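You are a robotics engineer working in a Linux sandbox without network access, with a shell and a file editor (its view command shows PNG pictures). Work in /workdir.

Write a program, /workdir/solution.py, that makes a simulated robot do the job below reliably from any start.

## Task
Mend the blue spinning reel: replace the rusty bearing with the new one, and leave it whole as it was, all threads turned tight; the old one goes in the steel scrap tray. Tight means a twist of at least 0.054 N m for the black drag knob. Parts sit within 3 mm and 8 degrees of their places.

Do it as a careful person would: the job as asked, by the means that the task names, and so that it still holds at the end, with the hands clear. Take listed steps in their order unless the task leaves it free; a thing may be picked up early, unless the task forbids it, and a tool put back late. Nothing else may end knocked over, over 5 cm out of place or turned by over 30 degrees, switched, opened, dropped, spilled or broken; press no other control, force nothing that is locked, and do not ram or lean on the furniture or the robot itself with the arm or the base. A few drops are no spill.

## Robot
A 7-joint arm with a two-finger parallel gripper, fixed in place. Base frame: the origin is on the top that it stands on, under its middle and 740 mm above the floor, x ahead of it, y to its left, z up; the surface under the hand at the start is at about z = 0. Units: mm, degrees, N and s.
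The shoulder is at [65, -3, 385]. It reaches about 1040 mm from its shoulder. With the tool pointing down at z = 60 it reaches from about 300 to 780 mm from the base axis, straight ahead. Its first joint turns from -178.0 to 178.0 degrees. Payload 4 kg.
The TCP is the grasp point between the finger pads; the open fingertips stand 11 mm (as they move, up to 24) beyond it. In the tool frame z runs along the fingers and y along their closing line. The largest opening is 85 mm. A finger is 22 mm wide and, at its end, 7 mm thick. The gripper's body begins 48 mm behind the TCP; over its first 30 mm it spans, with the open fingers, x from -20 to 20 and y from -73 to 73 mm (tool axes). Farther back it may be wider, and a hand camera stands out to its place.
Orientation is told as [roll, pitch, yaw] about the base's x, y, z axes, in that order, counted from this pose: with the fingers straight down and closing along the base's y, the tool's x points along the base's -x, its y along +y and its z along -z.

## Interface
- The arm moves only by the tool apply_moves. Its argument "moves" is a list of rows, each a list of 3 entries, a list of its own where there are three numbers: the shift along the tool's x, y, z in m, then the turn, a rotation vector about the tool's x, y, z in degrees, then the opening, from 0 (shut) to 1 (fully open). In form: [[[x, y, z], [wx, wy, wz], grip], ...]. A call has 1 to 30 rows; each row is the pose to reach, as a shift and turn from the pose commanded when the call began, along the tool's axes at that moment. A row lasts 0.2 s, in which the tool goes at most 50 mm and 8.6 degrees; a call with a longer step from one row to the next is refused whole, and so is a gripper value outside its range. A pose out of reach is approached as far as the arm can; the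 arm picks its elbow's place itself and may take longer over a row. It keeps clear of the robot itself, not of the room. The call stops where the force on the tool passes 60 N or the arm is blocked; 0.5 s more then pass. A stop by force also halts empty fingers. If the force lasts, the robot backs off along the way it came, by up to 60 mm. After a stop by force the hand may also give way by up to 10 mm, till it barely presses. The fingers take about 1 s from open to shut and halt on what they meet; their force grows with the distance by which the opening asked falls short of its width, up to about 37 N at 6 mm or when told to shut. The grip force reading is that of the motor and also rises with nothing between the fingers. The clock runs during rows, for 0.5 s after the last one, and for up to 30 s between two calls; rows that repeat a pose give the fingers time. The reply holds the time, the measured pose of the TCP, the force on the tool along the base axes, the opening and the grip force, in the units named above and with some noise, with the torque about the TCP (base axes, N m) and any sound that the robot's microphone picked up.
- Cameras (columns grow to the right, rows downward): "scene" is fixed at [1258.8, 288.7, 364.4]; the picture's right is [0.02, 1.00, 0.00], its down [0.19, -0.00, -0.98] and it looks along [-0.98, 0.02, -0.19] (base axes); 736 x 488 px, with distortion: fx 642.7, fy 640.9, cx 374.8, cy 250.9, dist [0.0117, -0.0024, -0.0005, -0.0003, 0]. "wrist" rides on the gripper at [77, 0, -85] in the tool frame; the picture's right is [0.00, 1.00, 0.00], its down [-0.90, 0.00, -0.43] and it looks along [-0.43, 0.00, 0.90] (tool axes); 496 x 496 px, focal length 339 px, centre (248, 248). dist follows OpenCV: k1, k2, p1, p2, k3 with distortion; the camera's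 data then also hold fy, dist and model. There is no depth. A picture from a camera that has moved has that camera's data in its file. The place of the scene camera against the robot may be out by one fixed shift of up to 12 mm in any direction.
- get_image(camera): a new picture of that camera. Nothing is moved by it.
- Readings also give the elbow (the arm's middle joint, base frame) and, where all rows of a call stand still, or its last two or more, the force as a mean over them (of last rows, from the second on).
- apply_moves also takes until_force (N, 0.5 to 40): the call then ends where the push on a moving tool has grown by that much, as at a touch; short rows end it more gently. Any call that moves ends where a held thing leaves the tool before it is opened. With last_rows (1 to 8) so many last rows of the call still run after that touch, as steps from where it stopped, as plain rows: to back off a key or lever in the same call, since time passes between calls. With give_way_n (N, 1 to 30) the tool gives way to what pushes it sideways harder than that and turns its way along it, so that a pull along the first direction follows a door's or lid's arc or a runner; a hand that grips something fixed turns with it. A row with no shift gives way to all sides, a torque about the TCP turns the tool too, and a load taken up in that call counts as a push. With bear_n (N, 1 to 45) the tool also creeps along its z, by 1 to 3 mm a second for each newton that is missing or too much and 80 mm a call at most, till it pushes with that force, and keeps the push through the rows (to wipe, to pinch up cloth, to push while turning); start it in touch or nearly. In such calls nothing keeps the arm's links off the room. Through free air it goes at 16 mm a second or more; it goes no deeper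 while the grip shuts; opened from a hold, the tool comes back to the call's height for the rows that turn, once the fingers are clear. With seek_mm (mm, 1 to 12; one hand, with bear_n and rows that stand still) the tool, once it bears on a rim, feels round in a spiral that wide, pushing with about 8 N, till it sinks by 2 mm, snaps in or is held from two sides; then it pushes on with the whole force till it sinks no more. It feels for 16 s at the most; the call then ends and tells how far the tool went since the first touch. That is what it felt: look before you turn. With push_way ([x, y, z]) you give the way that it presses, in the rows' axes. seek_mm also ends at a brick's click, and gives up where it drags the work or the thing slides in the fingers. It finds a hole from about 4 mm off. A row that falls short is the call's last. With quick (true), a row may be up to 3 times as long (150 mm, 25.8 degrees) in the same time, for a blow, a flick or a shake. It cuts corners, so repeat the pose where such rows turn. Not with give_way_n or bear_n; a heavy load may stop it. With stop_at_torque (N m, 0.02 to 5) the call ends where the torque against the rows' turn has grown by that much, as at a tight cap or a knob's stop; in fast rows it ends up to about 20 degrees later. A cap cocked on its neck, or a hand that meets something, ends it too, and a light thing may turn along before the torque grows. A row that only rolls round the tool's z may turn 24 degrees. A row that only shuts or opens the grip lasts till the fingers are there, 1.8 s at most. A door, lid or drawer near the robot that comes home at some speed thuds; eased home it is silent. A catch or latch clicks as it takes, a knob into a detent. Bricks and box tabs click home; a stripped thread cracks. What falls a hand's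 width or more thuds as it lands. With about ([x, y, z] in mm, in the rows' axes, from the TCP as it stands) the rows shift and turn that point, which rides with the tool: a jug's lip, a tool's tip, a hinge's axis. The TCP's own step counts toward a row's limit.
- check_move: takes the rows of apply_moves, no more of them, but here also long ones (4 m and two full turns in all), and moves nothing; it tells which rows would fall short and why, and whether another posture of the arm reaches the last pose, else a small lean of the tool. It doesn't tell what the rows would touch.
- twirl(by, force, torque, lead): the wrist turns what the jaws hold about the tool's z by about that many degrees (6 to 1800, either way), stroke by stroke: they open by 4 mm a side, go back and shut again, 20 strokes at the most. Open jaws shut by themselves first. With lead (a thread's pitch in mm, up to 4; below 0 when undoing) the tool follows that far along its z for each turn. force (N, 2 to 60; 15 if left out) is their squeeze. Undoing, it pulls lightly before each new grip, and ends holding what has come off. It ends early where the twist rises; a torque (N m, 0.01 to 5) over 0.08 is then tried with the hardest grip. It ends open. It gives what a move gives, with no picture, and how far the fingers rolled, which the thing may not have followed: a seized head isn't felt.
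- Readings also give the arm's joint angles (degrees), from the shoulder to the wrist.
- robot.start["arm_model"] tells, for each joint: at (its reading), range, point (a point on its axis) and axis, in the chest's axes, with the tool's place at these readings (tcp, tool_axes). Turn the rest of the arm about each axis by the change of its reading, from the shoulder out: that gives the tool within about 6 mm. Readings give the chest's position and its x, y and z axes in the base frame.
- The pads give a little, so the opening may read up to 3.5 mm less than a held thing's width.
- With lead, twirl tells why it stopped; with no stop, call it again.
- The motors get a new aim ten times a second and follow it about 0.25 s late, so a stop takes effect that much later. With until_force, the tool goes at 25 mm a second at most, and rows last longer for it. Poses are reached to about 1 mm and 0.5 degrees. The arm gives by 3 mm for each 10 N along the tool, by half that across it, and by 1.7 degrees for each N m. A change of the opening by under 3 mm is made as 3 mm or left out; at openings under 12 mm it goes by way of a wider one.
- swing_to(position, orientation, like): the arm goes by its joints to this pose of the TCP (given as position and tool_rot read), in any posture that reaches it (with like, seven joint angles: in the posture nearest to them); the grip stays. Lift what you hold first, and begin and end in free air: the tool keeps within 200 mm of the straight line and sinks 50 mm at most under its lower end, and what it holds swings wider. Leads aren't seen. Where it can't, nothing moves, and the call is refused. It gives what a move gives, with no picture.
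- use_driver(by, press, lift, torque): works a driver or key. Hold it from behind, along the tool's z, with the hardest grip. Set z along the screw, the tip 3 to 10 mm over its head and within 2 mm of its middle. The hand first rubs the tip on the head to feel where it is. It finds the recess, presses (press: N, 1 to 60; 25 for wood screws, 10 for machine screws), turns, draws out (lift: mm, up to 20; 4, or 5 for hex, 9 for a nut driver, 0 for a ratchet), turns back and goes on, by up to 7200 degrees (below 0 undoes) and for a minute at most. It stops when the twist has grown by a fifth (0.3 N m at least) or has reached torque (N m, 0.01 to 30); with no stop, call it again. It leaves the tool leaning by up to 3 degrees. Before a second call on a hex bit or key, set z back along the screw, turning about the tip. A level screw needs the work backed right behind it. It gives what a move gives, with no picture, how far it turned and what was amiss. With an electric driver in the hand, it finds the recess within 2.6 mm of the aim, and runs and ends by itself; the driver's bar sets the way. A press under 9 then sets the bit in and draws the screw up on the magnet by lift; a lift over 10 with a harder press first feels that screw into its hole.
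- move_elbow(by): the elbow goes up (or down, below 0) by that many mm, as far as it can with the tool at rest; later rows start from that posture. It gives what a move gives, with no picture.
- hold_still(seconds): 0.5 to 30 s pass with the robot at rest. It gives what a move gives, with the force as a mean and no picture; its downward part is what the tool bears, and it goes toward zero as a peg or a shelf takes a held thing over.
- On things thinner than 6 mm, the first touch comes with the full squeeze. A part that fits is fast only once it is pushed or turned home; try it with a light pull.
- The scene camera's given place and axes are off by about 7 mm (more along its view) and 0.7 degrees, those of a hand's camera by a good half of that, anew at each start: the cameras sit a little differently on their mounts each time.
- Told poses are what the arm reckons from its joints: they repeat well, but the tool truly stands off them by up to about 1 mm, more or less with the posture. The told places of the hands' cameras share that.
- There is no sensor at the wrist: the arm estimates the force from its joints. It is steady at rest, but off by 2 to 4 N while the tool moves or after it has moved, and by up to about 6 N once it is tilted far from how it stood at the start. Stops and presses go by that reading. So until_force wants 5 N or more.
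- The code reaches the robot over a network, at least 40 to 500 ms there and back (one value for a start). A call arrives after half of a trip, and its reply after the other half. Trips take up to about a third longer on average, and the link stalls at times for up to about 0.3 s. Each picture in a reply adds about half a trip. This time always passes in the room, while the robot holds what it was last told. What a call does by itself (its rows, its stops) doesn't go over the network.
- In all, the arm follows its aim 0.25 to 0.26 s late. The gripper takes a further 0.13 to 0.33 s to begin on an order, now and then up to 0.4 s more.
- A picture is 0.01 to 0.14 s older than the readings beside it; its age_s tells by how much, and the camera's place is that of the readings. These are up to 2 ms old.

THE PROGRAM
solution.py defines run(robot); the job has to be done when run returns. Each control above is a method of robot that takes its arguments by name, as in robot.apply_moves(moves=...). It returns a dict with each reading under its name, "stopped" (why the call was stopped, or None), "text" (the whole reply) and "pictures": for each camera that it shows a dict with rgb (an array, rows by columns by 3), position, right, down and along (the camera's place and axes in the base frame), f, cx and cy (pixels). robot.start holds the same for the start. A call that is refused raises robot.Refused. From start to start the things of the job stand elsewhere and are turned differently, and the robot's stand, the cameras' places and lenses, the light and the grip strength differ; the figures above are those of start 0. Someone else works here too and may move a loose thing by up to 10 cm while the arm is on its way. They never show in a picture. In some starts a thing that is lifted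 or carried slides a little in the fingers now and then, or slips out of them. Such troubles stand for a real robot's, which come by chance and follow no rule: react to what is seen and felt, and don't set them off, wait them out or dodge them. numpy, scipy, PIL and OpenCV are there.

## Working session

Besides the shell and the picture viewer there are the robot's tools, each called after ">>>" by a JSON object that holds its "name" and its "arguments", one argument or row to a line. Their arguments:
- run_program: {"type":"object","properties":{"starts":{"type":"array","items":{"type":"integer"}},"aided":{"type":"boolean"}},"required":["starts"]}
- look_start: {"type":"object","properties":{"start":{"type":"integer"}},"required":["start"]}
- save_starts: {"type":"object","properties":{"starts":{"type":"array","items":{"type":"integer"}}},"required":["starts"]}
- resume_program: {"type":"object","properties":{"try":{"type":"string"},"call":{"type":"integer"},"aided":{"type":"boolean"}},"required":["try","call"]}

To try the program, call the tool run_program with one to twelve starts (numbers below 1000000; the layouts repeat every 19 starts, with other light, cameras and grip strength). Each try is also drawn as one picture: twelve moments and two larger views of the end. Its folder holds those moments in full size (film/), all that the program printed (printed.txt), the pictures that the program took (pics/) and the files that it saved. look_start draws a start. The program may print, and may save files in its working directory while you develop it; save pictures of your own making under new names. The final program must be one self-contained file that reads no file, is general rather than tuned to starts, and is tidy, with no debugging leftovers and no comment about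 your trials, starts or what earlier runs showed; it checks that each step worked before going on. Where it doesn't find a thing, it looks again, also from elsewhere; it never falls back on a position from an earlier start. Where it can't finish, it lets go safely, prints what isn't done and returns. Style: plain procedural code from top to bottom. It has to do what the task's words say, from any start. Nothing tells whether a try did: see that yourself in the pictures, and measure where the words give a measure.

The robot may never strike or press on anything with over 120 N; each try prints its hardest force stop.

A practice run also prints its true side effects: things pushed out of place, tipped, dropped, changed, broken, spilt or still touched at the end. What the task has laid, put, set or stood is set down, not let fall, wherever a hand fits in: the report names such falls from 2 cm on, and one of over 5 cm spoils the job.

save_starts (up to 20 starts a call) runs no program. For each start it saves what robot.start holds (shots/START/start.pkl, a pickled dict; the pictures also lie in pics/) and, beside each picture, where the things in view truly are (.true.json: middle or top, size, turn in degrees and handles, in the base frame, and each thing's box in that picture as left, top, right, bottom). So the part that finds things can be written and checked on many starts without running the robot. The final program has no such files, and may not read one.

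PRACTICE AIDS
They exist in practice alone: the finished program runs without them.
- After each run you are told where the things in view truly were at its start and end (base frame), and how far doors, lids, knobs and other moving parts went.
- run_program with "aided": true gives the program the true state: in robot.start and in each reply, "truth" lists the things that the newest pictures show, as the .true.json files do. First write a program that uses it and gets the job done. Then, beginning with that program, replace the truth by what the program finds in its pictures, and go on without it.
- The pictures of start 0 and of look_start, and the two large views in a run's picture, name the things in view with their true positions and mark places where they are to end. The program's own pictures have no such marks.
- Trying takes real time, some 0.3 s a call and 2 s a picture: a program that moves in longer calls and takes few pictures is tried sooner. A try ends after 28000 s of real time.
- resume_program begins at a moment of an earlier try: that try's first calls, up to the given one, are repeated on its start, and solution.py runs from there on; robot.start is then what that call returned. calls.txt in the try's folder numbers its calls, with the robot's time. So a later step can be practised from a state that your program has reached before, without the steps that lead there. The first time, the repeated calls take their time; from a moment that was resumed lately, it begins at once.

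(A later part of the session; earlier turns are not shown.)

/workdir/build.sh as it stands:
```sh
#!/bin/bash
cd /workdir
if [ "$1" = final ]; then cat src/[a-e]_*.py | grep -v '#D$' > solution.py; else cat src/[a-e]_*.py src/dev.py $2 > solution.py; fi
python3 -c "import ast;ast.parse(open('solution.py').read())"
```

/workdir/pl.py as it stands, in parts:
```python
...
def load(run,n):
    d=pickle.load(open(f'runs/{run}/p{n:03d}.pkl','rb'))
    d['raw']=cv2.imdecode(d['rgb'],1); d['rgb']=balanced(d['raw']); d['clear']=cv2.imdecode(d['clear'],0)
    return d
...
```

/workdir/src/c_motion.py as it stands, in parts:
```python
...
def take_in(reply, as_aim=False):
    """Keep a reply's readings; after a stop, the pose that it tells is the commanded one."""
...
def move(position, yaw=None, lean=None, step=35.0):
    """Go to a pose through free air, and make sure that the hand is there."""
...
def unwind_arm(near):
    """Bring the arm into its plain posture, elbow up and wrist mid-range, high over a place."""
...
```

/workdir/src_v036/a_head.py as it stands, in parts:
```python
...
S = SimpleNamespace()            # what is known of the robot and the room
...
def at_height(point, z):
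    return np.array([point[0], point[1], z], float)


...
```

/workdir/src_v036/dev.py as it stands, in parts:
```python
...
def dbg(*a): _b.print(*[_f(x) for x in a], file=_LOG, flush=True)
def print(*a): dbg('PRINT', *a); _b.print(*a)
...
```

View /workdir/runs/038_start1004/pics/000_scene.png

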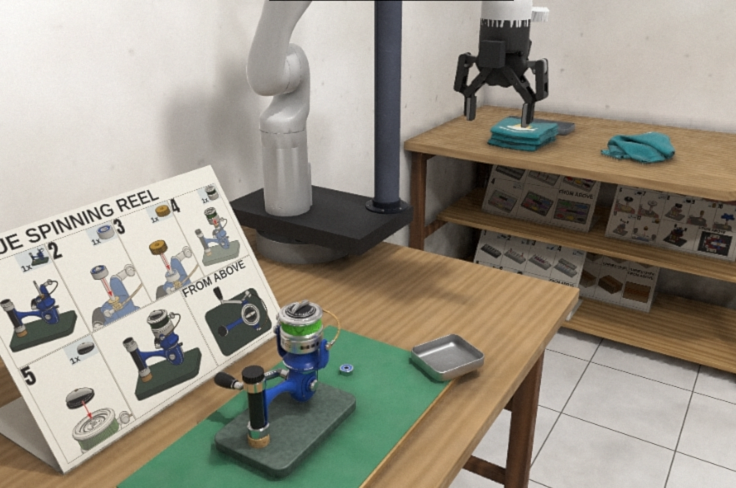

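```bash
cd /workdir && python3 - <<'EOF'
import json, numpy as np
c=json.load(open('runs/038_start1004/pics/000_scene.json'))
print(c)
p=np.array(c['position']);r,d,a=[np.array(c[k]) for k in('right','down','along')]
def at(u,v,z):
    ray=a+r*(u-c['cx'])/c['f']+d*(v-c['cy'])/c['f']; return p+ray*(z-p[2])/ray[2]
for z in (90,100,110,120):
    print(z,'arm base',at(287,207,z).round(),'post',at(387,205,z).round(), at(375,205,z).round(), at(399,205,z).round())
EOF
cat > probe1004.py <<'EOF'

def _run(robot):
    joints = np.array(robot.start["arm_model"]["point"]) + robot.start["chest position"]
    S.__dict__.clear()
    S.__dict__.update(robot=robot, grip=1.0, held=None, camera_error=np.zeros(6), shoulder=at_height(joints[0], joints[1][2]),
        links=np.linalg.norm(np.diff([*joints[1::2], robot.start["position"]], axis=0), axis=1), entry=None)
    take_in(robot.start, as_aim=True)
    for way in ([0,0,.06], [0,0,-.06], [-.1,0,0], [.03,0,0]):
        dbg(way, robot.check_move(moves=[[way,[0,0,0],1.0]])['text']) if False else dbg(way, robot.r.check_move(moves=[[way,[0,0,0],1.0]])['text'])
    near = np.array([519., 375., 0])
    way = near - S.aim; way[2] = 0
    move(S.aim + 100 * way / np.linalg.norm(way))
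    dbg(S.reply['elbow'])
    move(at_height(S.aim, 400))
    dbg(S.reply['elbow'])
    unwind_arm(near)
EOF
./build.sh dev probe1004.py
```

```text
{'position': [1080.0, 829.0, 592.9], 'right': [-0.5292, 0.8485, 0.0], 'down': [0.3534, 0.2204, -0.9091], 'along': [-0.7714, -0.4811, -0.4165], 'f': 663.0, 'cx': 374.8, 'cy': 250.9, 'fy': 661.1, 'dist': [0.0117, -0.0024, -0.0005, -0.0003, 0], 'model': 'radial', 'age_s': 0.091}
90 arm base [ 57. -29.  90.] post [-66. 145.  90.] [-52. 123.  90.] [-79. 167.  90.]
100 arm base [ 77. -12. 100.] post [-43. 159. 100.] [-30. 137. 100.] [-56. 180. 100.]
110 arm base [ 98.   5. 110.] post [-20. 172. 110.] [ -7. 151. 110.] [-33. 193. 110.]
120 arm base [118.  22. 120.] post [  2. 186. 120.] [ 15. 165. 120.] [-10. 207. 120.]
```

>>> {"name": "run_program", "arguments": {
  "starts": [1004]
}}

```text
start 1004: the program ran to its end; ended at 12 s after 9 calls; force stops 0; side effects: none; picture: runs/040_start1004/film.png
truly, at the start (base frame, mm): new bearing middle [384.0, 361.0, 18.0], turned -19.0 degrees; spool with green line middle [490.0, 365.0, 148.0], turned 180.0 degrees; black drag knob middle [490.0, 365.0, 177.0], turned 180.0 degrees; scrap top [283.0, 478.0, 18.0], turned -27.0 degrees; steel scrap tray middle [283.0, 478.0, 24.0], turned -27.0 degrees
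truly, at the end (base frame, mm): new bearing middle [384.0, 361.0, 18.0], turned -19.0 degrees; spool with green line middle [490.0, 365.0, 148.0], turned 180.0 degrees; black drag knob middle [490.0, 365.0, 177.0], turned 180.0 degrees; scrap top [283.0, 478.0, 18.0], turned -27.0 degrees; blue spinning reel middle [524.0, 345.0, 94.0], turned 180.0 degrees; reel service board middle [500.0, 380.0, 7.0], turned 180.0 degrees; spinning reel leaflet middle [517.0, 89.0, 133.0], turned 178.0 degrees
```

```bash
cd /workdir && cp final_v036.py solution.py && ls runs | tail -4; cut -c1-420 runs/040_start1004/log.txt
```

```text
037_start40404
037_start77777
038_start1004
040_start1004
[0, 0, 0.06] every row is in reach
[0, 0, -0.06] every row is in reach
[-0.1, 0, 0] every row is in reach
[0.03, 0, 0] every row is in reach
   . apply 3  2.40 (3) [169.3, 431.2, 349.1] [0.1, 0.2, 0.0] F [0.1, -0.9, -1.8] Tz 0.15 w 85.10 j [73, -4, 103]
[110.9, 145.1, 777.0]
   . apply 2  3.80 (4) [168.3, 431.3, 400.2] [0.0, 0.0, 0.0] F [0.1, -0.8, -1.8] Tz -0.03 w 85.10 j [72, -4, 103]
[106.9, 131.0, 781.9]
   . apply 1  4.70 (5) [168.4, 431.3, 399.8] [0.0, 0.0, 0.0] F [0.1, -0.7, -1.8] Tz -0.02 w 85.10 j [72, -4, 103]
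   . swing 0 {'position': [519.0, 375.0, 420.0], 'orientation': [0.0, 0.0, -140.73779975456404], 'like': [39.26220024543596, 30.0, 0.0, 70.0, 0.0, 80.0, 0.0]} 10.70 (11) [518.8, 374.8, 419.9] [-0.3, -0.1, -140.5] F [1.5, 1.1, -1.3] Tz 0.17 w 85.10 j [44, 14, 5]
   . apply 1  11.60 (13) [519.5, 375.9, 420.2] [0.2, -0.2, -140.9] F [0.5, -0.1, -0.9] Tz 0.13 w 85.10 j [44, 14, 4]
CPU 0.02 wall 13.20
```

```bash
cd /workdir && sed -n 1,135p solution.py
```

```text
"""Replace the rusty bearing of the blue spinning reel.

The drag knob, the spool and the click gear come off the shaft and are parked on the board,
the rusty bearing goes into the scrap tray, and the reel is built up again on the new bearing.
Lengths are in mm and angles in degrees, in the base frame unless a comment says otherwise.
"""
import itertools
import math
from types import SimpleNamespace

import cv2
import numpy as np
from scipy.optimize import least_squares
from scipy.spatial.transform import Rotation

UP = np.array([0.0, 0.0, 1.0])
BOARD_TOP, STAND_TOP, TRAY_FLOOR, SHAFT_TOP = 14.0, 32.0, 18.0, 174.0
TRAVEL_Z = 232.0                 # the fingertips pass over the reel when the TCP is this high
THREAD_PITCH, THREAD_LENGTH = 1.0, 4.925
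MAT_COLOUR = (0.59, 1.0, 0.78)   # red, green and blue of the board's mat in white light
TIGHT_TWIST = 0.3                # N m; well over the 0.054 asked and over the reading's noise

# seat: height of the part's underside on the reel. face: height of its round pattern over its
# underside. hold: height at which it is gripped. width: what the jaws read when they hold it.
# edges: radii of the face's circles. tint: a colour, its band, and the bands that lack it.
BEARING = dict(seat=128.0, face=9.0, height=9.0, radius=10.0, hold=4.5, width=19.7, opening=32.0,
               edges=(3.2, 5.0, 8.0, 10.0))
PARTS = {
    "drag knob": dict(seat=169.0, face=5.0, height=16.0, radius=17.5, hold=10.8, width=6.5, opening=24.0,
                      edges=(13.3, 16.7), tint=("dark", (7.0, 13.0), [(19.5, 24.0)])),
    "spool": dict(seat=125.0, face=44.5, height=47.0, radius=28.5, hold=39.0, width=56.3, opening=72.0,
                  edges=(3.8, 9.5, 13.7, 18.2, 28.0), tint=("steel", (6.0, 26.0), [(30.0, 36.0)])),
    "click gear": dict(seat=137.0, face=9.0, height=9.0, radius=12.0, hold=4.5, width=24.3, opening=36.0,
                       edges=(3.3, 11.4), tint=("brass", (4.0, 11.0), [(0.0, 2.8), (12.5, 15.0)])),
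    "rusty bearing": dict(BEARING, tint=("rust", (3.5, 10.0), [(11.0, 14.0)])),
    "new bearing": dict(BEARING, tint=("blue", (5.2, 7.8), [(3.2, 4.8), (8.3, 10.0)])),
    "knob's underside": dict(edges=(2.8, 17.0), tint=("dark", (5.0, 15.0), [(19.5, 24.0)])),
    "spool's skirt": dict(edges=(25.1, 26.7), tint=("steel", (6.0, 24.0), [(28.5, 34.0)])),
    "collar": dict(seat=128.0, face=0.0, radius=7.5, edges=(7.5,), tint=("brass", (3.5, 7.0), [(8.0, 11.0)])),
}
KNOB_RIM = (4.5, 35.0, 47.0)     # hold, width and opening for a grip on the knob's rim

# The reel is told from its shaft, with x toward the bail and y toward the crank.
# Rods have a radius and corners: the post, leg, body, rotor, rotor arms, bail, crank and handle.
REEL_RODS = [(14, [(-95, 0, 32), (-95, 0, 126)]), (11, [(-85, 0, 86), (-20, 0, 78)]),
             (24, [(-2, 0, 58), (-2, 0, 80)]), (31, [(0, 0, 116), (0, 0, 162)]),
             (10, [(0, -37, 134), (0, -34, 104), (0, 34, 104), (0, 38, 134), (21, 51, 138)]),
             (4, [(0, -46, 134), (26, -41, 138), (45, -25, 142), (55, 2, 144), (50, 28, 143), (36, 46, 140)]),
             (7, [(-2, 20, 72), (-2, 38, 72), (-59, 60, 72)]), (11, [(-59, 74, 72), (-59, 88, 72)])]
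# Shapes are rounded boxes: x, y, yaw, half length, half width, rounding, top.
STAND = (-37, 0, 0, 77, 48, 10, STAND_TOP)
# The leaflet leans away from the board's edge on the side of the crank.
LEAFLET_SHAPES = [(0, 330 + 25 * i, 0, 340, 200, 0, min(55 * (i + 1), 270)) for i in range(5)]
BOARD_HALF, TRAY_HALF, TRAY_TOP = (220, 125), (45, 40), 34.0

S = SimpleNamespace()            # what is known of the robot and the room


class Setback(Exception):
    """A step went wrong in a way that another attempt may put right."""


class GiveUp(Exception):
    """The job cannot be finished."""


# ---------------------------------------------------------------- geometry

def wrap(angle, period=360.0):
    return (angle + period / 2) % period - period / 2


def heading(angle):
    return np.array([np.cos(np.radians(angle)), np.sin(np.radians(angle)), 0.0])


def bearing_of(vector):
    return float(np.degrees(np.arctan2(vector[1], vector[0])))


def at_height(point, z):
    return np.array([point[0], point[1], z], float)


def placed(shape, pose):
    """A shape that is told in the frame of pose (x, y, yaw), in the base frame."""
    x, y, _ = at_height(pose, 0) + shape[0] * heading(pose[2]) + shape[1] * heading(pose[2] + 90)
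    return (x, y, shape[2] + pose[2], *shape[3:])


def outside(points, shape):
    """How far points lie outside a shape, seen from above (negative inside)."""
    offset = np.asarray(points)[..., :2] - shape[:2]
    along = np.abs(offset @ heading(shape[2])[:2]) - shape[3]
    across = np.abs(offset @ heading(shape[2] + 90)[:2]) - shape[4]
    corner = np.hypot(np.maximum(along, 0), np.maximum(across, 0))
    return corner + np.minimum(np.maximum(along, across), 0) - shape[5]


def disc(radius):
    return (0, 0, 0, 0, 0, radius)


def box(half, grow=0.0, rounding=0.0):
    return (0, 0, 0, half[0] - rounding + grow, half[1] - rounding + grow, rounding)


def rods_as_balls(rods, pose):
    """Balls (x, y, z, radius) in the base frame that fill rods told in the frame of pose."""
    return np.array([(*placed((x, y, 0), pose)[:2], z, radius) for radius, corners in rods
                     for start, end in zip(corners, corners[1:])
                     for x, y, z in np.linspace(start, end, 2 + int(math.dist(start, end) / max(5, 0.6 * radius)))])


def gap_to(points, balls):
    """How far points lie from the nearest of some balls, seen from above."""
    return np.min([np.linalg.norm(points[..., :2] - ball[:2], axis=-1) - ball[3] for ball in balls], axis=0)


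def tilted(tilt, toward):
    """Axes of a face whose normal (the third column) leans by tilt toward a direction."""
    return Rotation.from_rotvec(tilt * heading(toward + 90), degrees=True).as_matrix()


# ---------------------------------------------------------------- pictures

def camera(picture, error=None):
    """Place and axes of a picture's camera, less the error of its mount."""
    error = picture["error"] if error is None else error
    axes = np.array([picture["right"], picture["down"], picture["along"]]).T
    return picture["position"] + axes @ error[:3], axes @ Rotation.from_rotvec(error[3:], degrees=True).as_matrix()


def project(picture, points, error=None):
    origin, axes = camera(picture, error)
```

```bash
cd /workdir && cat src/d_*.py
```

```text
# ---------------------------------------------------------------- looking for things

def prepared(picture, on_hand=True):
    """A picture with its camera's error, and a mask of where the fingers leave it clear."""
    clear = np.ones(picture["rgb"].shape[:2], np.uint8)
    if on_hand:
        half, tip = S.reply["width"] / 2, tip_reach(S.reply["width"])
        picture = dict(picture, error=S.camera_error)
        for side in (-1, 1):
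            for outline in ([(11, half, tip), (11, half + 14, tip), (11, half + 14, tip - 38), (11, half, tip - 38),
                             (-11, half, tip - 38), (-11, half, tip)],
                            [(20, half + 4, tip - 36), (20, half + 32, tip - 40), (20, 73, -55), (20, 4, -55)]):
                corners = project(picture, S.position + (np.array(outline) * (1, side, 1)) @ S.axes.T)
                cv2.fillConvexPoly(clear, cv2.convexHull(np.round(corners).astype(np.int32)), 0)
        clear[440:] = 0
    return dict(picture, rgb=balanced(picture["rgb"]), clear=clear, error=S.camera_error if on_hand else np.zeros(6))


def snap(name="wrist"):
    picture = prepared(S.robot.get_image(camera=name)["pictures"][name], name == "wrist")
    keep(picture)  #D
    return picture


def view_pose(point, z, yaw, slant):
    """Where the TCP stands, at height z, when the camera sees a point at a slant from the vertical."""
    return at_height(point + (77 - (z + 85 - point[2]) * np.tan(np.radians(slant))) * heading(yaw), z)


def look_at(point, slant=12.0, z=TRAVEL_Z, unlike=(), apart=0.35):
    """A picture of a point from above, past the reel, from a direction apart from those of other pictures."""
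    z = max(z, travel_height())
    rim = point + 18 * np.array([heading(angle) for angle in range(0, 360, 90)])
    options, reel = [], reel_balls()
    for yaw, lean in itertools.product(S.yaw + np.arange(-180, 180, 20), (0, 20)):
        axes = hand_axes(yaw, lean)
        position = within_reach(view_pose(point, z, yaw, slant) + 0.5 * lean * (heading(yaw) * -3 + UP), axes)
        along = axes @ (-0.43, 0, 0.903)
        view = dict(position=position + axes @ (77, 0, -85), right=axes[:, 1], down=np.cross(along, axes[:, 1]),
                    along=along, f=340, cx=248, cy=248, error=np.zeros(6))
        pixels = project(view, rim)
        alike = sum(max(0, apart - math.dist(sight(view, point), sight(other, point))) for other in unlike)
        cost = (0.1 * abs(unwound(position, yaw) - S.yaw) + lean + 300 * alike
                + 100 * hidden(view, rim, reel).mean()
                + max(0, 35 - pixels.min(), pixels[:, 0].max() - 460, pixels[:, 1].max() - 275))
        if abs(wrist_angle(position, yaw)) < 140:
            options.append((cost, yaw, lean, position))
    for _, yaw, lean, position in sorted(options, key=lambda option: option[0]):
        if S.reel is None or clearance([(position, hand_axes(yaw, lean))], hand_boxes(85, 28), reel) > 8:
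            travel(position, yaw, lean)
            return snap()
    raise Setback("there is no room to look from")


def find_board():
    """Find the board and the reel on it, from high above."""
    guesses = [mat_middle(snap("scene")), mat_middle(snap())]
    guesses = [guess for guess in guesses if guess is not None and 250 < np.linalg.norm(guess[:2]) < 950]
    guesses += [S.shoulder * (1, 1, 0) + 520 * heading(angle) for angle in (0, 40, -40, 80, -80, 120, -120)]
    for guess in guesses:
        unwind_arm(guess)
        middle = mat_middle(snap())
        if middle is not None and find_reel(middle):
            return
    raise GiveUp("the reel was not found")


def find_reel(near):
    pictures = []
    for _ in range(3):
        pictures.append(look_at(at_height(near, BOARD_TOP), 12, 400, pictures))
        board_score, board = fit_board(pictures[-1], near)
        reel_score, reel = fit_reel(pictures[-1], board if board_score > 0.5 else near)
        dbg("board", board_score, board, "reel", reel_score, reel)  #D
        if board_score > 0.55 and reel_score > 0.85:
            S.board, S.reel = board, reel
            return True
        near = board if board_score > 0.4 else near
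    return False


def calibrate_camera():
    """Find the shaft and the error of the camera's mount, by seeing the knob from several sides."""
    face = at_height(S.reel, PARTS["drag knob"]["seat"] + PARTS["drag knob"]["face"])
    middle = unwound(face, bearing_of(face - S.shoulder) + 180)
    views = []
    for turn, z, slant in ((0, 330, 18), (100, 245, 26), (0, 245, 2), (0, 245, 26), (-100, 245, 26)):
        travel(view_pose(face, z, middle + turn, slant), middle + turn)
        picture = snap()
        score, found = fit_distance([picture], "drag knob", face, 14 if views else 30, range(-20, 21))
        dbg("cal", score, found)  #D
        if score > 0.5:
            face = face if views else in_sight(picture, found, face[2])
            views.append((picture, found, 0.5 * (z < 300)))
    if len(views) < 4:
        raise Setback("the drag knob was not seen on the reel")

    def misses(x):
        """How far each view's knob is from where it should be: in pixels, and by its size in distance."""
        true = at_height(x[6:], face[2])
        across = [project(picture, true, x[:6]) - project(picture, found) for picture, found, _ in views]
        along = [weight * (math.dist(camera(picture, x[:6])[0], true) - math.dist(camera(picture)[0], found))
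                 for picture, found, weight in views]
        return np.concatenate([*across, along, x[:3] / 4, x[3:6] / 0.3])

    fit = least_squares(misses, np.r_[np.zeros(6), face[:2]], loss="soft_l1")
    dbg("calibrated", fit.x, fit.fun)  #D
    if np.abs(fit.fun[:-6]).max() > 4:
        raise Setback("the views of the drag knob disagree")
    S.camera_error = fit.x[:6]
    S.board[:2] += fit.x[6:] - S.reel[:2]
    S.reel[:2] = fit.x[6:]


def tour():
    """Places to look at so as to see all of the board and the table round it."""
    spots = [(130, -80), (130, 50), (-20, -115), (-165, -70), (-165, 50), (-20, 85), (240, -10), (-270, 0)]
    return [at_height(placed((u, v, 0), S.reel), BOARD_TOP) for u, v in spots]


def find_tray():
    """Look for the tray where it was last, then all round; a second look from above confirms it."""
    pictures = []
    for spot in ([] if S.tray is None else [at_height(S.tray, BOARD_TOP)]) + 2 * tour():
        pictures.append(look_at(spot, 10, 300, pictures[-8:-7]))
        score, pose = fit_tray(pictures[-1], spot, 200)
        dbg("tray", score, pose)  #D
        if score > 0.5 and np.linalg.norm(pose[:2] - spot[:2]) > 40:
            score, pose = fit_tray(look_at(at_height(pose, BOARD_TOP), 8, 300), pose, 60)
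            dbg("tray again", score, pose)  #D
        if score > 0.55:
            S.tray = pose
            return
    raise GiveUp("the scrap tray was not found")


def likely_places(picture, name, near):
    """Where in a picture a loose part may lie, the likeliest first."""
    part = PARTS[name]
    circles, contrast, points = face_scores(picture, name, at_height(near, BOARD_TOP + part["face"]), 190, 1.0)
    score = np.minimum(circles, 0.6) + 0.6 * contrast
    colours, seen, _ = flat_view(picture, at_height(near, BOARD_TOP + part["face"]), 190, 1.0)
    shade = tint(colours, "line" if name == "spool" else part["tint"][0])
    radius = np.linalg.norm(grid(2 * part["radius"], 1.0), axis=-1) / part["radius"]
    patch = mean_within(shade, seen, radius < 0.9) - 2 * mean_within(shade, seen, (radius > 1.5) & (radius < 2))
    score = np.maximum(score, np.minimum(0.3 + 1.5 * patch, 0.6) + 0.02 * patch)   # a patch may be the part aslant
    off_limits = hidden(picture, points[::2, ::2], reel_balls())
    off_limits |= outside(points[::2, ::2], placed(LEAFLET_SHAPES[0], S.reel)) < -10
    off_limits |= outside(points[::2, ::2], placed(box(BOARD_HALF), S.board)) > 130
    score *= ~off_limits.repeat(2, axis=0).repeat(2, axis=1)[:len(score), :len(score)]
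    for ball in part_balls(skip=(name,)):
        score[gap_to(points, [ball]) < 0] *= 0.8
    places = []
    while len(places) < 3 and score.max() > 0.45:
        value, place = peak(score, points)
        dbg("  likely", name, value, place)  #D
        places.append(place)
        score[np.linalg.norm(points - place, axis=-1) < part["radius"] + 12] = 0
    return places


def scores_at(pictures, name, face, axes):
    """How well a face fits each picture: by its circles, and by its colour."""
    maps = [face_scores(picture, name, face, 0.5, 0.5, axes) for picture in pictures]
    return [circles[1, 1] for circles, _, _ in maps], [contrast[1, 1] for _, contrast, _ in maps]


def is_part(pictures, name, face, axes):
    """Whether a fitted face is the part's: its circles in every picture, its colour in one at least."""
    circles, contrast = scores_at(pictures, name, face, axes)
    dbg("  is_part", name, face, axes[:, 2], np.array(circles), np.array(contrast))  #D
    if name == "drag knob":                                  # the grey stand may be as dark as the knob
        return min(circles) > 0.25 and np.mean(circles) > (0.38 if max(contrast) > 0.3 else 0.52)
    if name == "spool" and min(circles) > 0.38:              # and as grey as the spool
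        return True
    return min(circles) > 0.18 and np.mean(circles) > 0.3 and max(contrast) > 0.25


def lie_of(pictures, face, tilt=0.0, toward=0.0):
    """How a part lies: the middle and the axes of its face, and the pictures that show this."""
    return SimpleNamespace(face=face, tilt=tilt, toward=toward, axes=tilted(tilt, toward), fallen=tilt > 70,
                           pictures=pictures)


def flat_lie(pictures, name, near):
    """The best fit of a part that lies flat, on a known top unless it clearly does not, and its score."""
    score, face = fit_distance(pictures, name, near, 5, range(-20, 29, 2), 0.7)
    dbg("  flat", name, score, face)  #D
    for top in supports():
        z = top[6] + PARTS[name]["face"]
        resting_score, resting = fit_face(pictures, name, in_sight(pictures[0], face, z), 3)
        if outside(resting, top) < 3 and (-4 < z - face[2] < 7 or resting_score > score - 0.08):
            return score, lie_of(pictures, resting)
    return score, lie_of(pictures, in_sight(pictures[0], face, face[2] + 1.5))


def slanted_lie(pictures, name, near):
    """The best fit of a part that lies aslant, in the two pictures that face it most, and its score."""
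    def fit_at(centre, reach, rises, tilt, toward, step):
        axes = tilted(tilt, toward)
        facing = sorted(pictures, key=lambda picture: -sight(picture, centre) @ axes[:, 2])[:2]
        score, face = fit_face(facing, name, centre, reach, rises, axes, step)
        return score, lie_of(facing, face, tilt, toward)

    fits = [fit_at(in_sight(pictures[0], near, z), 8, (0,), tilt, toward, 1.0)
            for tilt, toward, z in itertools.product((20, 40, 60), range(0, 360, 30), range(8, 50, 4))]
    for spread in (10, 4):
        _, lie = max(fits, key=lambda found: found[0])
        fits = [fit_at(lie.face, 3, (-1.5, 0, 1.5), lie.tilt + spread * a, lie.toward + spread * b, 0.7)
                for a, b in itertools.product((-1, 0, 1), (-2, -1, 0, 1, 2))]
    score, lie = max(fits, key=lambda found: found[0])
    dbg("  slanted", name, score, lie.face, lie.tilt, lie.toward)  #D
    return score, lie


def floor_under(point):
    return next(top[6] for top in supports() if outside(point, top) < 0)


def upturned_knob(pictures, near):
    """How the knob lies if its plain underside faces up; else None."""
    _, under = slanted_lie(pictures, "knob's underside", near)
    if np.min(scores_at(under.pictures, "knob's underside", under.face, under.axes)) < 0.45:
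        return None
    face = under.face - PARTS["drag knob"]["face"] * under.axes[:, 2]
    return lie_of(under.pictures, face, 180 - under.tilt * (under.tilt > 12), under.toward + 180)


def upturned_spool(pictures, near):
    """How the spool lies if it stands on its head, from the rim of its skirt; else None."""
    part = PARTS["spool"]
    _, rim = fit_face(pictures, "spool's skirt", in_sight(pictures[0], near, floor_under(near) + part["height"]), 12)
    circles, contrast = scores_at(pictures, "spool's skirt", rim, np.eye(3))
    dbg("  upturned", rim, np.array(circles), np.array(contrast))  #D
    return lie_of(pictures, rim - part["face"] * UP, 180.0) if min(circles) > 0.4 and min(contrast) > 0.3 else None


def toppled_spool(picture, near):
    """How the spool lies if it is on its side, from the band of its line beside its steel skirt; else None."""
    part, floor = PARTS["spool"], floor_under(near)
    colours, seen, points = flat_view(picture, at_height(near, floor + part["radius"] + 14), 75, 1.0)
    line, band, skirt = tint(colours, "line"), (10, 0, 0, 7, 24, 0), (-12, 0, 0, 10, 22, 0)
    layers = [(line, seen, 1, band, None), (line, seen, -1, (*band[:5], 6), band),
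              (tint(colours, "steel"), seen, 0.5, skirt, None)]
    _, pose = fit_outline(layers, points, 1.0, 42, range(0, 360, 8))
    score, pose = fit_outline(layers, points, 1.0, 42, pose[2] + np.arange(-5, 5.1, 1))
    dbg("  toppled", score, pose)  #D
    face = at_height(pose, floor + part["radius"] - 1) + (part["face"] - part["height"] / 2) * heading(pose[2])
    return lie_of([picture], face, 90.0, pose[2]) if score > 1.0 else None


def examine(name, place, picture):
    """Look at a likely place from more sides; tells how the part lies there, or None if it is not there."""
    pictures = [picture, look_at(place, 24, unlike=[picture])]
    score, lie = flat_lie(pictures, name, place)
    flat = is_part(pictures, name, lie.face, lie.axes)
    circles, _ = scores_at(pictures, name, lie.face, lie.axes)
    if name == "spool":
        upturned = np.mean(circles) < 0.4 and upturned_spool(pictures, place)
        return upturned or (lie if flat else toppled_spool(look_at(place, 0), place))
    finless = name == "drag knob" and min(abs(fin_edges(view, lie.face)) for view in pictures) < 0.07
    if flat and score > 0.8 and min(circles) > 0.7 * max(circles) and not (finless or S.failed_grips):
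        return lie                                           # with less, a part that leans could look flat
    for _ in range(2):
        pictures.append(look_at(place, 30, unlike=pictures[1:], apart=0.8))
    upturned = finless and upturned_knob(pictures, place)
    if upturned:
        return upturned
    slanted_score, slanted = slanted_lie(pictures, name, place)
    flat_score, _ = fit_face(slanted.pictures, name, lie.face, 3, (-2, 0, 2), step=0.7)
    dbg("  flat again", flat_score)  #D
    if slanted.tilt > 12 and slanted_score > max(flat_score + 0.12, 0.6):
        return slanted if is_part(slanted.pictures, name, slanted.face, slanted.axes) else None
    return lie if flat else None


def find_part(name):
    """Look for a loose part where it was last, then all round; tells how it lies."""
    pictures, tried = [], []
    for spot in ([S.last_seen[name]] if name in S.last_seen else []) + 2 * tour():
        pictures.append(look_at(spot, 2, unlike=pictures[-8:-7]))
        for place in likely_places(pictures[-1], name, spot):
            if sum(np.linalg.norm(place - other) < 12 for other in tried) >= 2:
                continue
            tried.append(place)
            lie = examine(name, place, pictures[-1])
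            if lie:
                middle = lie.face - (PARTS[name]["face"] - PARTS[name]["height"] / 2) * lie.axes[:, 2]
                S.places[name] = S.last_seen[name] = middle - PARTS[name]["height"] / 2 * UP
                return lie
    S.places.pop(name, None)
    return None


def see_again(name, lie):
    """Make sure that a part still lies where it did, if the camera has a view of its face, and refine its place."""
    picture = snap()
    in_view = sight(picture, lie.face) @ lie.axes[:, 2] > 0.7 and not hidden(picture, lie.face, reel_balls() + (0, 0, 0, 5))
    if in_view and not lie.fallen:
        _, face = fit_face([picture], name, lie.face, 5, axes=lie.axes)
        dbg("  again", face - lie.face)  #D
        if not is_part([picture, lie.pictures[-1]], name, face, lie.axes):
            raise Setback(f"the {name} is no longer where it was")
        lie.face, lie.pictures = face, [*lie.pictures, picture]


def working_yaw():
    """The yaw at which the fingers close along the reel, between the arms of its rotor."""
    shaft = at_height(S.reel, 0)
    yaws = [S.reel[2] + 90, S.reel[2] - 90]
    return unwound(shaft, yaws[0] if abs(wrist_angle(shaft, yaws[0])) < 125 else yaws[1])


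def top_part():
    return S.stack[-1] if S.stack else "collar"


def top_face():
    """The middle of the face of the top part on the shaft."""
    return at_height(S.reel, PARTS[top_part()]["seat"] + PARTS[top_part()]["face"] + S.rise)


def sight_shaft(yaw):
    """Look at the top part on the shaft and take the shaft's place from it; None if it is not there."""
    for slant in (18, 4):
        travel(view_pose(top_face(), TRAVEL_Z, yaw, slant), yaw)
        picture = snap()
        _, face = fit_face([picture], top_part(), top_face(), 14)
        if is_part([picture], top_part(), face, np.eye(3)):
            S.reel[:2] = face[:2]
            return picture
    return None


def find_shaft(yaw):
    """As sight_shaft, but looks for the reel anew if it is not where it was."""
    picture = sight_shaft(yaw)
    if picture is None and find_reel(S.reel):
        picture = sight_shaft(yaw)
    if picture is None:
        raise Setback(f"the {top_part()} was not seen on the reel")
    return picture


def height_on_shaft(name, below):
    """How far a part is over its seat, from two views; None if the part below it is the top one."""
    face = at_height(S.reel, PARTS[name]["seat"] + PARTS[name]["face"])
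    pictures, yaw = [], S.yaw if abs(wrist_angle(face, S.yaw)) < 130 else working_yaw()
    for slant in (24, -2):
        travel(view_pose(face, TRAVEL_Z + 10, yaw, slant), yaw)
        pictures.append(snap())
    score, found = fit_face(pictures, name, face, 5, np.arange(-6, SHAFT_TOP + 6 - PARTS[name]["seat"], 1.0))
    rival, _ = fit_face(pictures, below, at_height(face, PARTS[below]["seat"] + PARTS[below]["face"]), 5)
    dbg("height on shaft", name, found - face, score, rival)  #D
    return found[2] - face[2] if score > rival and is_part(pictures, name, found, np.eye(3)) else None


def face_in_hand(picture):
    """The middle of the held part's face, or None if it does not sit square in the fingers."""
    name = S.held.name
    centre = S.position + (PARTS[name]["face"] - S.held.drop) * UP
    score, face = fit_face([dict(picture, clear=np.ones_like(picture["clear"]))], name, centre, 7)
    dbg("in hand", name, score, S.axes.T @ (face - centre))  #D
    return face if score > 0.3 else None
```

```bash
cd /workdir && python3 - <<'EOF'
import glob,re,numpy as np, json
rows=[]
for f in sorted(glob.glob('runs/0[12]*/log.txt')):
    js=[]
    for l in open(f):
        m=re.search(r'\) (\[[^\]]*\]) .* j \[(-?\d+), (-?\d+), (-?\d+)\]',l)
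        if m: js.append((*eval(m.group(1)),*map(int,m.groups()[1:])))
    if len(js)>30:
        js=np.array(js[4:]); k=js[:,3].argmax(); b=np.degrees(np.arctan2(js[:,1],js[:,0]-60))
        rows.append((js[k,3],f,js[k],b.max().round(),b.min().round(), js[:,3].min()))
for r in sorted(rows,key=lambda r:-r[0])[:14]: print(r)
print(min(r[4] for r in rows), max(r[3] for r in rows), min(r[5] for r in rows))
for n in range(19):
    t=json.load(open(f'shots/{n}/pics/000_scene.true.json'))
    t=t if isinstance(t,list) else t.get('things',t)
    out=[]
    for x in t:
        c=x.get('centre') or x.get('middle')
        if c and ('board' in x['name'] or 'tray' in x['name']): out.append((x['name'][-5:],c[:2],round(np.degrees(np.arctan2(c[1],c[0]-60)))))
    print(n,out)
EOF
```

```text
(np.float64(109.0), 'runs/019_start13/log.txt', array([ 271.9,  490.8,  126.3,  109. ,   29. , -127. ]), np.float64(68.0), np.float64(33.0), np.float64(13.0))
(np.float64(102.0), 'runs/021_start54/log.txt', array([323.6, 302.6, 151.2, 102. ,  46. ,  61. ]), np.float64(67.0), np.float64(33.0), np.float64(23.0))
(np.float64(98.0), 'runs/016_start13/log.txt', array([ 214.3,  427.4,  232.1,   98. ,   42. , -104. ]), np.float64(70.0), np.float64(26.0), np.float64(18.0))
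(np.float64(94.0), 'runs/019_start32/log.txt', array([ 309.8,  529.6,  137. ,   94. ,   34. , -119. ]), np.float64(65.0), np.float64(33.0), np.float64(21.0))
(np.float64(91.0), 'runs/015_start1/log.txt', array([ 271. ,  455.1,  299.2,   91. ,   44. , -103. ]), np.float64(69.0), np.float64(33.0), np.float64(23.0))
(np.float64(91.0), 'runs/015_start16/log.txt', array([ 270.5,  500.2,  298.9,   91. ,   44. , -105. ]), np.float64(67.0), np.float64(33.0), np.float64(24.0))
(np.float64(91.0), 'runs/016_start16/log.txt', array([ 271.6,  502.5,  300.4,   91. ,   45. , -105. ]), np.float64(67.0), np.float64(26.0), np.float64(23.0))
(np.float64(91.0), 'runs/022_start73/log.txt', array([ 269.1,  499.7,  300. ,   91. ,   44. , -106. ]), np.float64(67.0), np.float64(33.0), np.float64(26.0))
(np.float64(89.0), 'runs/022_start89/log.txt', array([ 349.5,  494.8,   91.9,   89. ,   43. , -117. ]), np.float64(66.0), np.float64(33.0), np.float64(24.0))
(np.float64(86.0), 'runs/015_start10/log.txt', array([ 313.2,  421.2,  232.1,   86. ,   44. , -112. ]), np.float64(63.0), np.float64(33.0), np.float64(24.0))
(np.float64(85.0), 'runs/013_start0/log.txt', array([406.3, 315.9, 202.7,  85. ,  84. , -36. ]), np.float64(52.0), np.float64(26.0), np.float64(12.0))
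(np.float64(83.0), 'runs/014_start13/log.txt', array([325.2, 502.2, 230.8,  83. ,  41. , -99. ]), np.float64(63.0), np.float64(33.0), np.float64(28.0))
(np.float64(83.0), 'runs/019_start20/log.txt', array([ 268.6,  453.9,  300. ,   83. ,   28. , -111. ]), np.float64(68.0), np.float64(33.0), np.float64(23.0))
(np.float64(83.0), 'runs/020_start29/log.txt', array([ 326.4,  503.1,  229.7,   83. ,   40. , -100. ]), np.float64(65.0), np.float64(33.0), np.float64(28.0))
-42.0 70.0 -121.0
0 [('board', [410.0, 297.0], 40)]
1 [(' tray', [283.0, 433.0], 63)]
2 [('board', [622.0, 85.0], 9)]
3 [('board', [622.0, 85.0], 9)]
4 [('board', [552.0, 85.0], 10)]
5 []
6 []
7 [('board', [622.0, 85.0], 9), (' tray', [711.0, 206.0], 18)]
8 []
9 [('board', [587.0, 120.0], 13)]
10 [(' tray', [355.0, 342.0], 49), ('board', [500.0, 380.0], 41)]
11 [('board', [622.0, 85.0], 9), (' tray', [701.0, 203.0], 18)]
12 [('board', [552.0, 156.0], 18)]
13 [(' tray', [361.0, 384.0], 52)]
14 [(' tray', [640.0, 152.0], 15), ('board', [552.0, 14.0], 2)]
15 []
16 []
17 [('board', [481.0, 226.0], 28), (' tray', [569.0, 364.0], 36)]
18 [(' tray', [448.0, 508.0], 53)]
```

```bash
cd /workdir && sed -n 1,300p src/e_*.py
```

```text
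# ---------------------------------------------------------------- handling parts

def close_on(name, underside, width=None, square=True):
    """Shut the fingers on a part whose underside is at a height, and check that they hold it."""
    width = PARTS[name]["width"] if width is None else width
    found = set_grip(0)
    if abs(found - width) > (2.5 if square else 4.0):
        set_grip(max(found + 12, PARTS[name]["opening"]))
        raise Setback(f"the fingers closed to {found} mm and missed the {name}")
    S.held = SimpleNamespace(name=name, width=found, drop=S.position[2] - underside, square=square,
                             lean=0.0, slide=0.0, bite=3.0, hold=PARTS[name]["hold"], offset=np.zeros(3))
    S.places.pop(name, None)


def let_go():
    name, width = S.held.name, S.held.width
    S.held = None
    S.parked_at[name] = S.yaw
    set_grip(max(width + 11, PARTS[name]["opening"] - 4))


def reach_for(position, force=7.0, tries=2):
    """Go straight to a position by feel; tells whether nothing was in the way."""
    for _ in range(tries):
        distance = np.linalg.norm(position - S.aim)
        if distance < 1 or feel(distance, force, way=(position - S.aim) / distance) < 1.5:
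            return True
    return False


def lower(position, early, late):
    """Come down to a touch that is due between early mm over and late mm under a position."""
    if not reach_for(position + early * UP, 8.0, 3):
        return False
    for _ in range(3):
        if feel(S.aim[2] - position[2] + late, 5.5, 1.5, -UP) == 0 or S.position[2] < position[2] + 1.5:
            break
    return True


def slant_to(lie, yaw, lean):
    """How far a hand leans from standing square to a part's face."""
    return wrap(lean - np.degrees(np.arctan2(lie.axes[:, 2] @ heading(yaw), lie.axes[2, 2])))


def grip_options(name, lie, yaws):
    """The ways to have a loose part between the pads, each with its cost; a square grip is the cheapest."""
    options = []
    for yaw, lean in itertools.product(yaws, np.arange(-60, 61, 7.5)):
        slant = slant_to(lie, yaw, lean)
        if (abs(slant) > 62 and not lie.fallen) or abs(lie.axes[:, 2] @ heading(yaw + 90)) > 0.08:
            continue
        for depth, shift in ((3.0, 0), (1.5, 0), (3.0, 6), (3.0, 11)):
            slide, bite = (-np.sign(lean) * shift, 2 * depth) if lie.fallen else between_pads(slant, depth, shift)
            askew = bool(lie.tilt or lean or depth < 3 or shift)
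            cost = 45 * askew + 0.4 * abs(slant) + 2 * max(0, abs(slant) - 90) + 10 * (3 - depth) + 5 * shift
            if name in ("click gear", "spool"):              # as it was set down, so that it goes back as it was
                cost += 38 * (askew or abs(wrap(yaw - S.parked_at.get(name, yaw))) > 1)
            cost += sum(max(0, 60 - 2 * np.hypot(wrap(yaw - a), lean - b)) for a, b in S.failed_grips)
            if not shift or (abs(slide) < 8.5 and bite > -1.5):
                options.append((cost, yaw, lean, slide, bite))
    return options


def plan_grip(name, lie, skip=()):
    """A hand pose to take a loose part, or None; it is a square one, if there is room for that."""
    part = PARTS[name]
    all_round = (lie.toward if lie.tilt else S.parked_at.get(name, 0.0)) + np.arange(0, 360, 5)
    holds = [(0, all_round, part["height"] / 2 if lie.fallen else part["hold"], part["width"], part["opening"])]
    if name == "drag knob":                                  # by its fin, or else by its rim
        fin = fin_direction(lie.pictures[-1], lie.face)
        holds = [(0, (fin, fin + 180), *holds[0][2:])] * (not lie.fallen) + [(70, all_round, *KNOB_RIM)]
    grips = []
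    for extra, yaws, hold, width, opening in holds:
        if not grips or grips[0].cost > extra:
            point = lie.face + (hold - part["face"]) * lie.axes[:, 2]
            grip = choose_pose(point, width, opening, grip_options(name, lie, yaws), (name, *skip))
            if grip:
                vars(grip).update(cost=grip.cost + extra, hold=hold, width=width, opening=opening,
                                  square=not (extra or lie.tilt or grip.lean) and grip.bite == 3)
                grips.append(grip)
    return min(grips, key=lambda grip: grip.cost, default=None)


def part_in_the_way(name, lie):
    """The parked part that may cover another, or without which there would be room to grip it; or None."""
    gaps = {other: math.dist(place, S.last_seen[name]) - PARTS[other]["radius"]
            for other, place in S.places.items() if other not in (name, "rusty bearing")}
    for other in sorted(gaps, key=gaps.get):
        grip = lie and plan_grip(name, lie, (other,))
        if (grip and grip.room > 3) or (lie is None and gaps[other] < 15):
            return other
    return None


def find_grip(name):
    """Find a loose part and plan a grip on it; tells how it lies and the grip, each None if there is none."""
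    lie = find_part(name)
    return lie, lie and plan_grip(name, lie)


def pick_up(name, may_make_room=True):
    """Find a loose part and take hold of it; it may not sit square in the fingers."""
    part = PARTS[name]
    lie, grip = find_grip(name)
    other = may_make_room and not (grip and grip.room > 3) and part_in_the_way(name, lie)
    if other:
        print(f"The {other} is in the way of the {name}; parking it elsewhere.")
        pick_up(other, may_make_room=False)
        S.held.square = False
        put_down()
        lie, grip = find_grip(name)
    if lie is None:
        raise GiveUp(f"the {name} was not found")
    if grip is None:
        raise Setback(f"there is no room to grip the {name}")
    dbg("grasp", name, grip)  #D
    way = hand_axes(grip.yaw, grip.lean)[:, 2]
    to_grip = (grip.hold - part["face"]) * lie.axes[:, 2] + grip.offset
    come_before(lie.face + to_grip, grip.yaw, grip.lean, 55, grip.opening)
    see_again(name, lie)
    if name == "drag knob" and grip.square:
        move(S.aim, S.yaw + wrap(fin_direction(lie.pictures[-1], lie.face) - S.yaw, 180))
    position = lie.face + to_grip
    free = reach_for(position - (part["height"] - grip.hold + 8) * way)
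    if free:                                                 # the fingertips are now just over the part
        see_again(name, lie)
        if math.dist(lie.face + to_grip, position) > 3:
            raise Setback(f"the {name} has moved")
    S.failed_grips.append((grip.yaw, grip.lean))
    if not (free and reach_for(position)):
        S.tray_is_stale = True
        raise Setback(f"the fingers met something beside the {name}")
    close_on(name, lie.face[2] - part["face"], grip.width, grip.square)
    vars(S.held).update(lean=slant_to(lie, grip.yaw, grip.lean), slide=grip.slide, bite=grip.bite, hold=grip.hold)
    if not grip.lean:
        move(S.aim + 25 * UP, step=8)
    elif not (reach_for(S.aim + 2 * UP) and reach_for(S.aim - 50 * way, 9.0)):
        let_go()
        raise Setback(f"the {name} caught on something")
    S.failed_grips.clear()


def free_spot():
    """A place on the board for the held part, near the shaft and apart from other things, with a hand pose."""
    held, part = S.held, PARTS[S.held.name]
    offsets = grid(220, 10).reshape(-1, 2)
    spots = at_height(S.board, BOARD_TOP) + offsets @ (heading(S.board[2]), heading(S.board[2] + 90))
    spots = spots[outside(spots, placed(box(BOARD_HALF), S.board)) < -part["radius"] - 6]
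    cost = np.linalg.norm(spots[:, :2] - S.reel[:2], axis=1)
    cost += 60 * (outside(spots, placed(LEAFLET_SHAPES[0], S.reel)) < 75)
    apart = 46 if held.name == "spool" else 30
    gaps = [(gap_to(spots, [ball]), max(apart, ball[3] + 3)) for ball in part_balls()]
    gaps += [(gap_to(spots, reel_balls()), 14 if held.square else 50),
             (outside(spots, placed(STAND, S.reel)), 14 if abs(held.lean) < 45 else 32),
             (outside(spots, placed(box(TRAY_HALF), S.tray)), apart)]
    if not held.square:
        cost += 150 * (np.linalg.norm((spots - S.last_seen[held.name])[:, :2], axis=1) < 30)
    for gap, wanted in gaps:
        cost += 5 * np.maximum(wanted + part["radius"] - gap, 0) + 1e4 * (gap < part["radius"] + 6)

    yaws = S.yaw + np.arange(-180, 180, 15)
    square_grips = [(0, yaw, 0.0, 0.0, 3.0) for yaw in yaws]
    leans = np.sign(held.lean) * np.arange(min(abs(held.lean), 60), -0.1, -7.5)
    best = None
    for index in np.argsort(cost)[:150]:
        if cost[index] > 1e4 or (best and cost[index] > best[0]):
            break
        pose = choose_pose(spots[index] + part["hold"] * UP, part["width"], part["opening"], square_grips)
        if pose is None or pose.room < (6 if held.square else 9):
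            continue                                         # it could not be picked up squarely from there
        point = spots[index] + held.hold * UP
        for lean in [] if held.square else leans:            # what slant is left, the part loses as it is let go
            slant = np.radians(abs(lean - held.lean))
            height = max(held.hold * np.cos(slant), (held.hold - part["height"]) * np.cos(slant))
            point = spots[index] + (height + part["radius"] * np.sin(slant)) * UP
            options = [(np.degrees(slant), yaw, lean, held.slide, held.bite) for yaw in yaws]
            pose = choose_pose(point + 3 * UP, held.width, held.width + 12, options)
            if pose:
                break
        if pose and (not best or cost[index] + 3 * pose.cost < best[0]):
            best = (cost[index] + 3 * pose.cost, spots[index], point + pose.offset, pose)
    if best is None:
        raise GiveUp(f"there is no room on the board for the {held.name}")
    return best[1:]


def put_down():
    """Set the held part down on a free place of the board."""
    name, radius = S.held.name, PARTS[S.held.name]["radius"]
    for _ in range(6):
        spot, position, pose = free_spot()
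        dbg("spot", name, spot, pose)  #D
        travel(within_reach(at_height(spot + 30 * heading(pose.yaw) * (name == "spool"), travel_height())), pose.yaw)
        picture = snap()
        colours, seen, points = flat_view(picture, spot, radius + 20, 1.0)
        seen &= (outside(points, (*spot[:2], 0, 0, 0, radius + 14)) < 0) & ~hidden(picture, points, obstacles())
        seen &= (outside(points, placed(box(BOARD_HALF), S.board)) < -7) & (outside(points, placed(STAND, S.reel)) > 8)
        taken = (tint(colours, "mat") < 0.2) & seen & (colours.min(axis=-1) > 0)
        dbg("  taken", taken.sum(), seen.sum())  #D
        if taken.sum() < 50:
            early = 7 if S.held.square else 14
            come_before(position + early * UP, pose.yaw, pose.lean, 45)
            if lower(position, early, 8):
                let_go()
                S.places[name] = S.last_seen[name] = spot
                withdraw()
                return
        S.blocked.append((*spot[:2], BOARD_TOP + 15, radius + 10))
        S.tray_is_stale = True
    raise Setback(f"no free place was found for the {name}")


def fetch(name):
    """Pick a loose part up so that it sits square in the fingers, by way of a free place if need be."""
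    for _ in range(4):
        pick_up(name)
        if S.held.square:
            return
        put_down()
    raise Setback(f"the {name} could not be gripped squarely")


def grip_position():
    """Where the TCP stands to grip the top part on the shaft."""
    part = PARTS[top_part()]
    return at_height(S.reel, part["seat"] + S.rise + part["hold"] - 3 + tip_reach(part["width"]))


def grip_top_part(yaw):
    """Bring the open fingers down round the top part on the shaft, and shut them."""
    name, position = top_part(), grip_position()
    come_before(position, yaw, 0.0, max(14, SHAFT_TOP + 32 - position[2]), PARTS[name]["opening"])
    if not reach_for(position):
        raise Setback(f"the fingers met something beside the {name}")
    close_on(name, PARTS[name]["seat"] + S.rise)


def lift_off_shaft():
    """Draw the held part up off the shaft; tells whether it came."""
    for _ in range(3):
        if feel(S.aim[2] - S.held.drop - SHAFT_TOP - 6, 7.0) < 1:
            S.stack.pop()
            S.rise = 0.0
            return True
    return False


def turn_strokes():
    """The yaws between which the hand turns the knob, half a turn apart."""
    middle = bearing_of(at_height(S.reel, 0) - S.shoulder) + 180
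    return middle - 90, middle + 90


def grip_fin():
    """Look at the knob on the shaft and take hold of its fin."""
    low, high = turn_strokes()
    picture = find_shaft(S.yaw if low <= S.yaw <= high else low + 90)
    fin = fin_direction(picture, top_face())
    S.first_turns.setdefault("drag knob", fin)
    grip_top_part(low + (fin - low) % 180)


def regrip_fin(yaw):
    """Open wider than the fin is long, turn the empty hand by half a turn to yaw, and grip again."""
    S.held = None
    set_grip(46)
    raise_elbow()
    if glide(grip_position(), yaw, 0.0, turn=13):
        raise Setback("the hand met something while it turned back")
    close_on("drag knob", PARTS["drag knob"]["seat"] + S.rise)


def turn_knob(yaw, turn, press=0.0, **options):
    """Turn the held knob about the shaft to a yaw, following its thread; tells whether it was stopped."""
    start, z = S.yaw, S.position[2] - press
    shaft = S.aim + S.aim_axes @ S.held.offset
    yaws = np.linspace(start, yaw, int(np.ceil(abs(yaw - start) / turn)) + 1)
    way = [[*at_height(shaft - hand_axes(a) @ S.held.offset, z + THREAD_PITCH * (a - start) / 360), a, 0.0] for a in yaws]
    stopped = follow(np.array(way), **options)
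    S.rise = float(np.clip(S.rise + THREAD_PITCH * (S.yaw - start) / 360, 0, THREAD_LENGTH))
    return stopped


def knob_is_free():
    """Pull lightly: a knob that is on its thread holds the hand back."""
    before = S.position[2]
    glide(at_height(S.aim, before + 2.6))
    dbg("pull", S.position[2] - before, S.reply["contact_force"], S.rise)  #D
    return S.position[2] - before > 0.8


def unscrew_knob():
    grip_fin()
    low, high = turn_strokes()
    for _ in range(20):
        if turn_knob(high, 13):
            raise Setback("the drag knob does not turn")
        if S.rise > THREAD_LENGTH - 1 and knob_is_free() and lift_off_shaft():
            return
```

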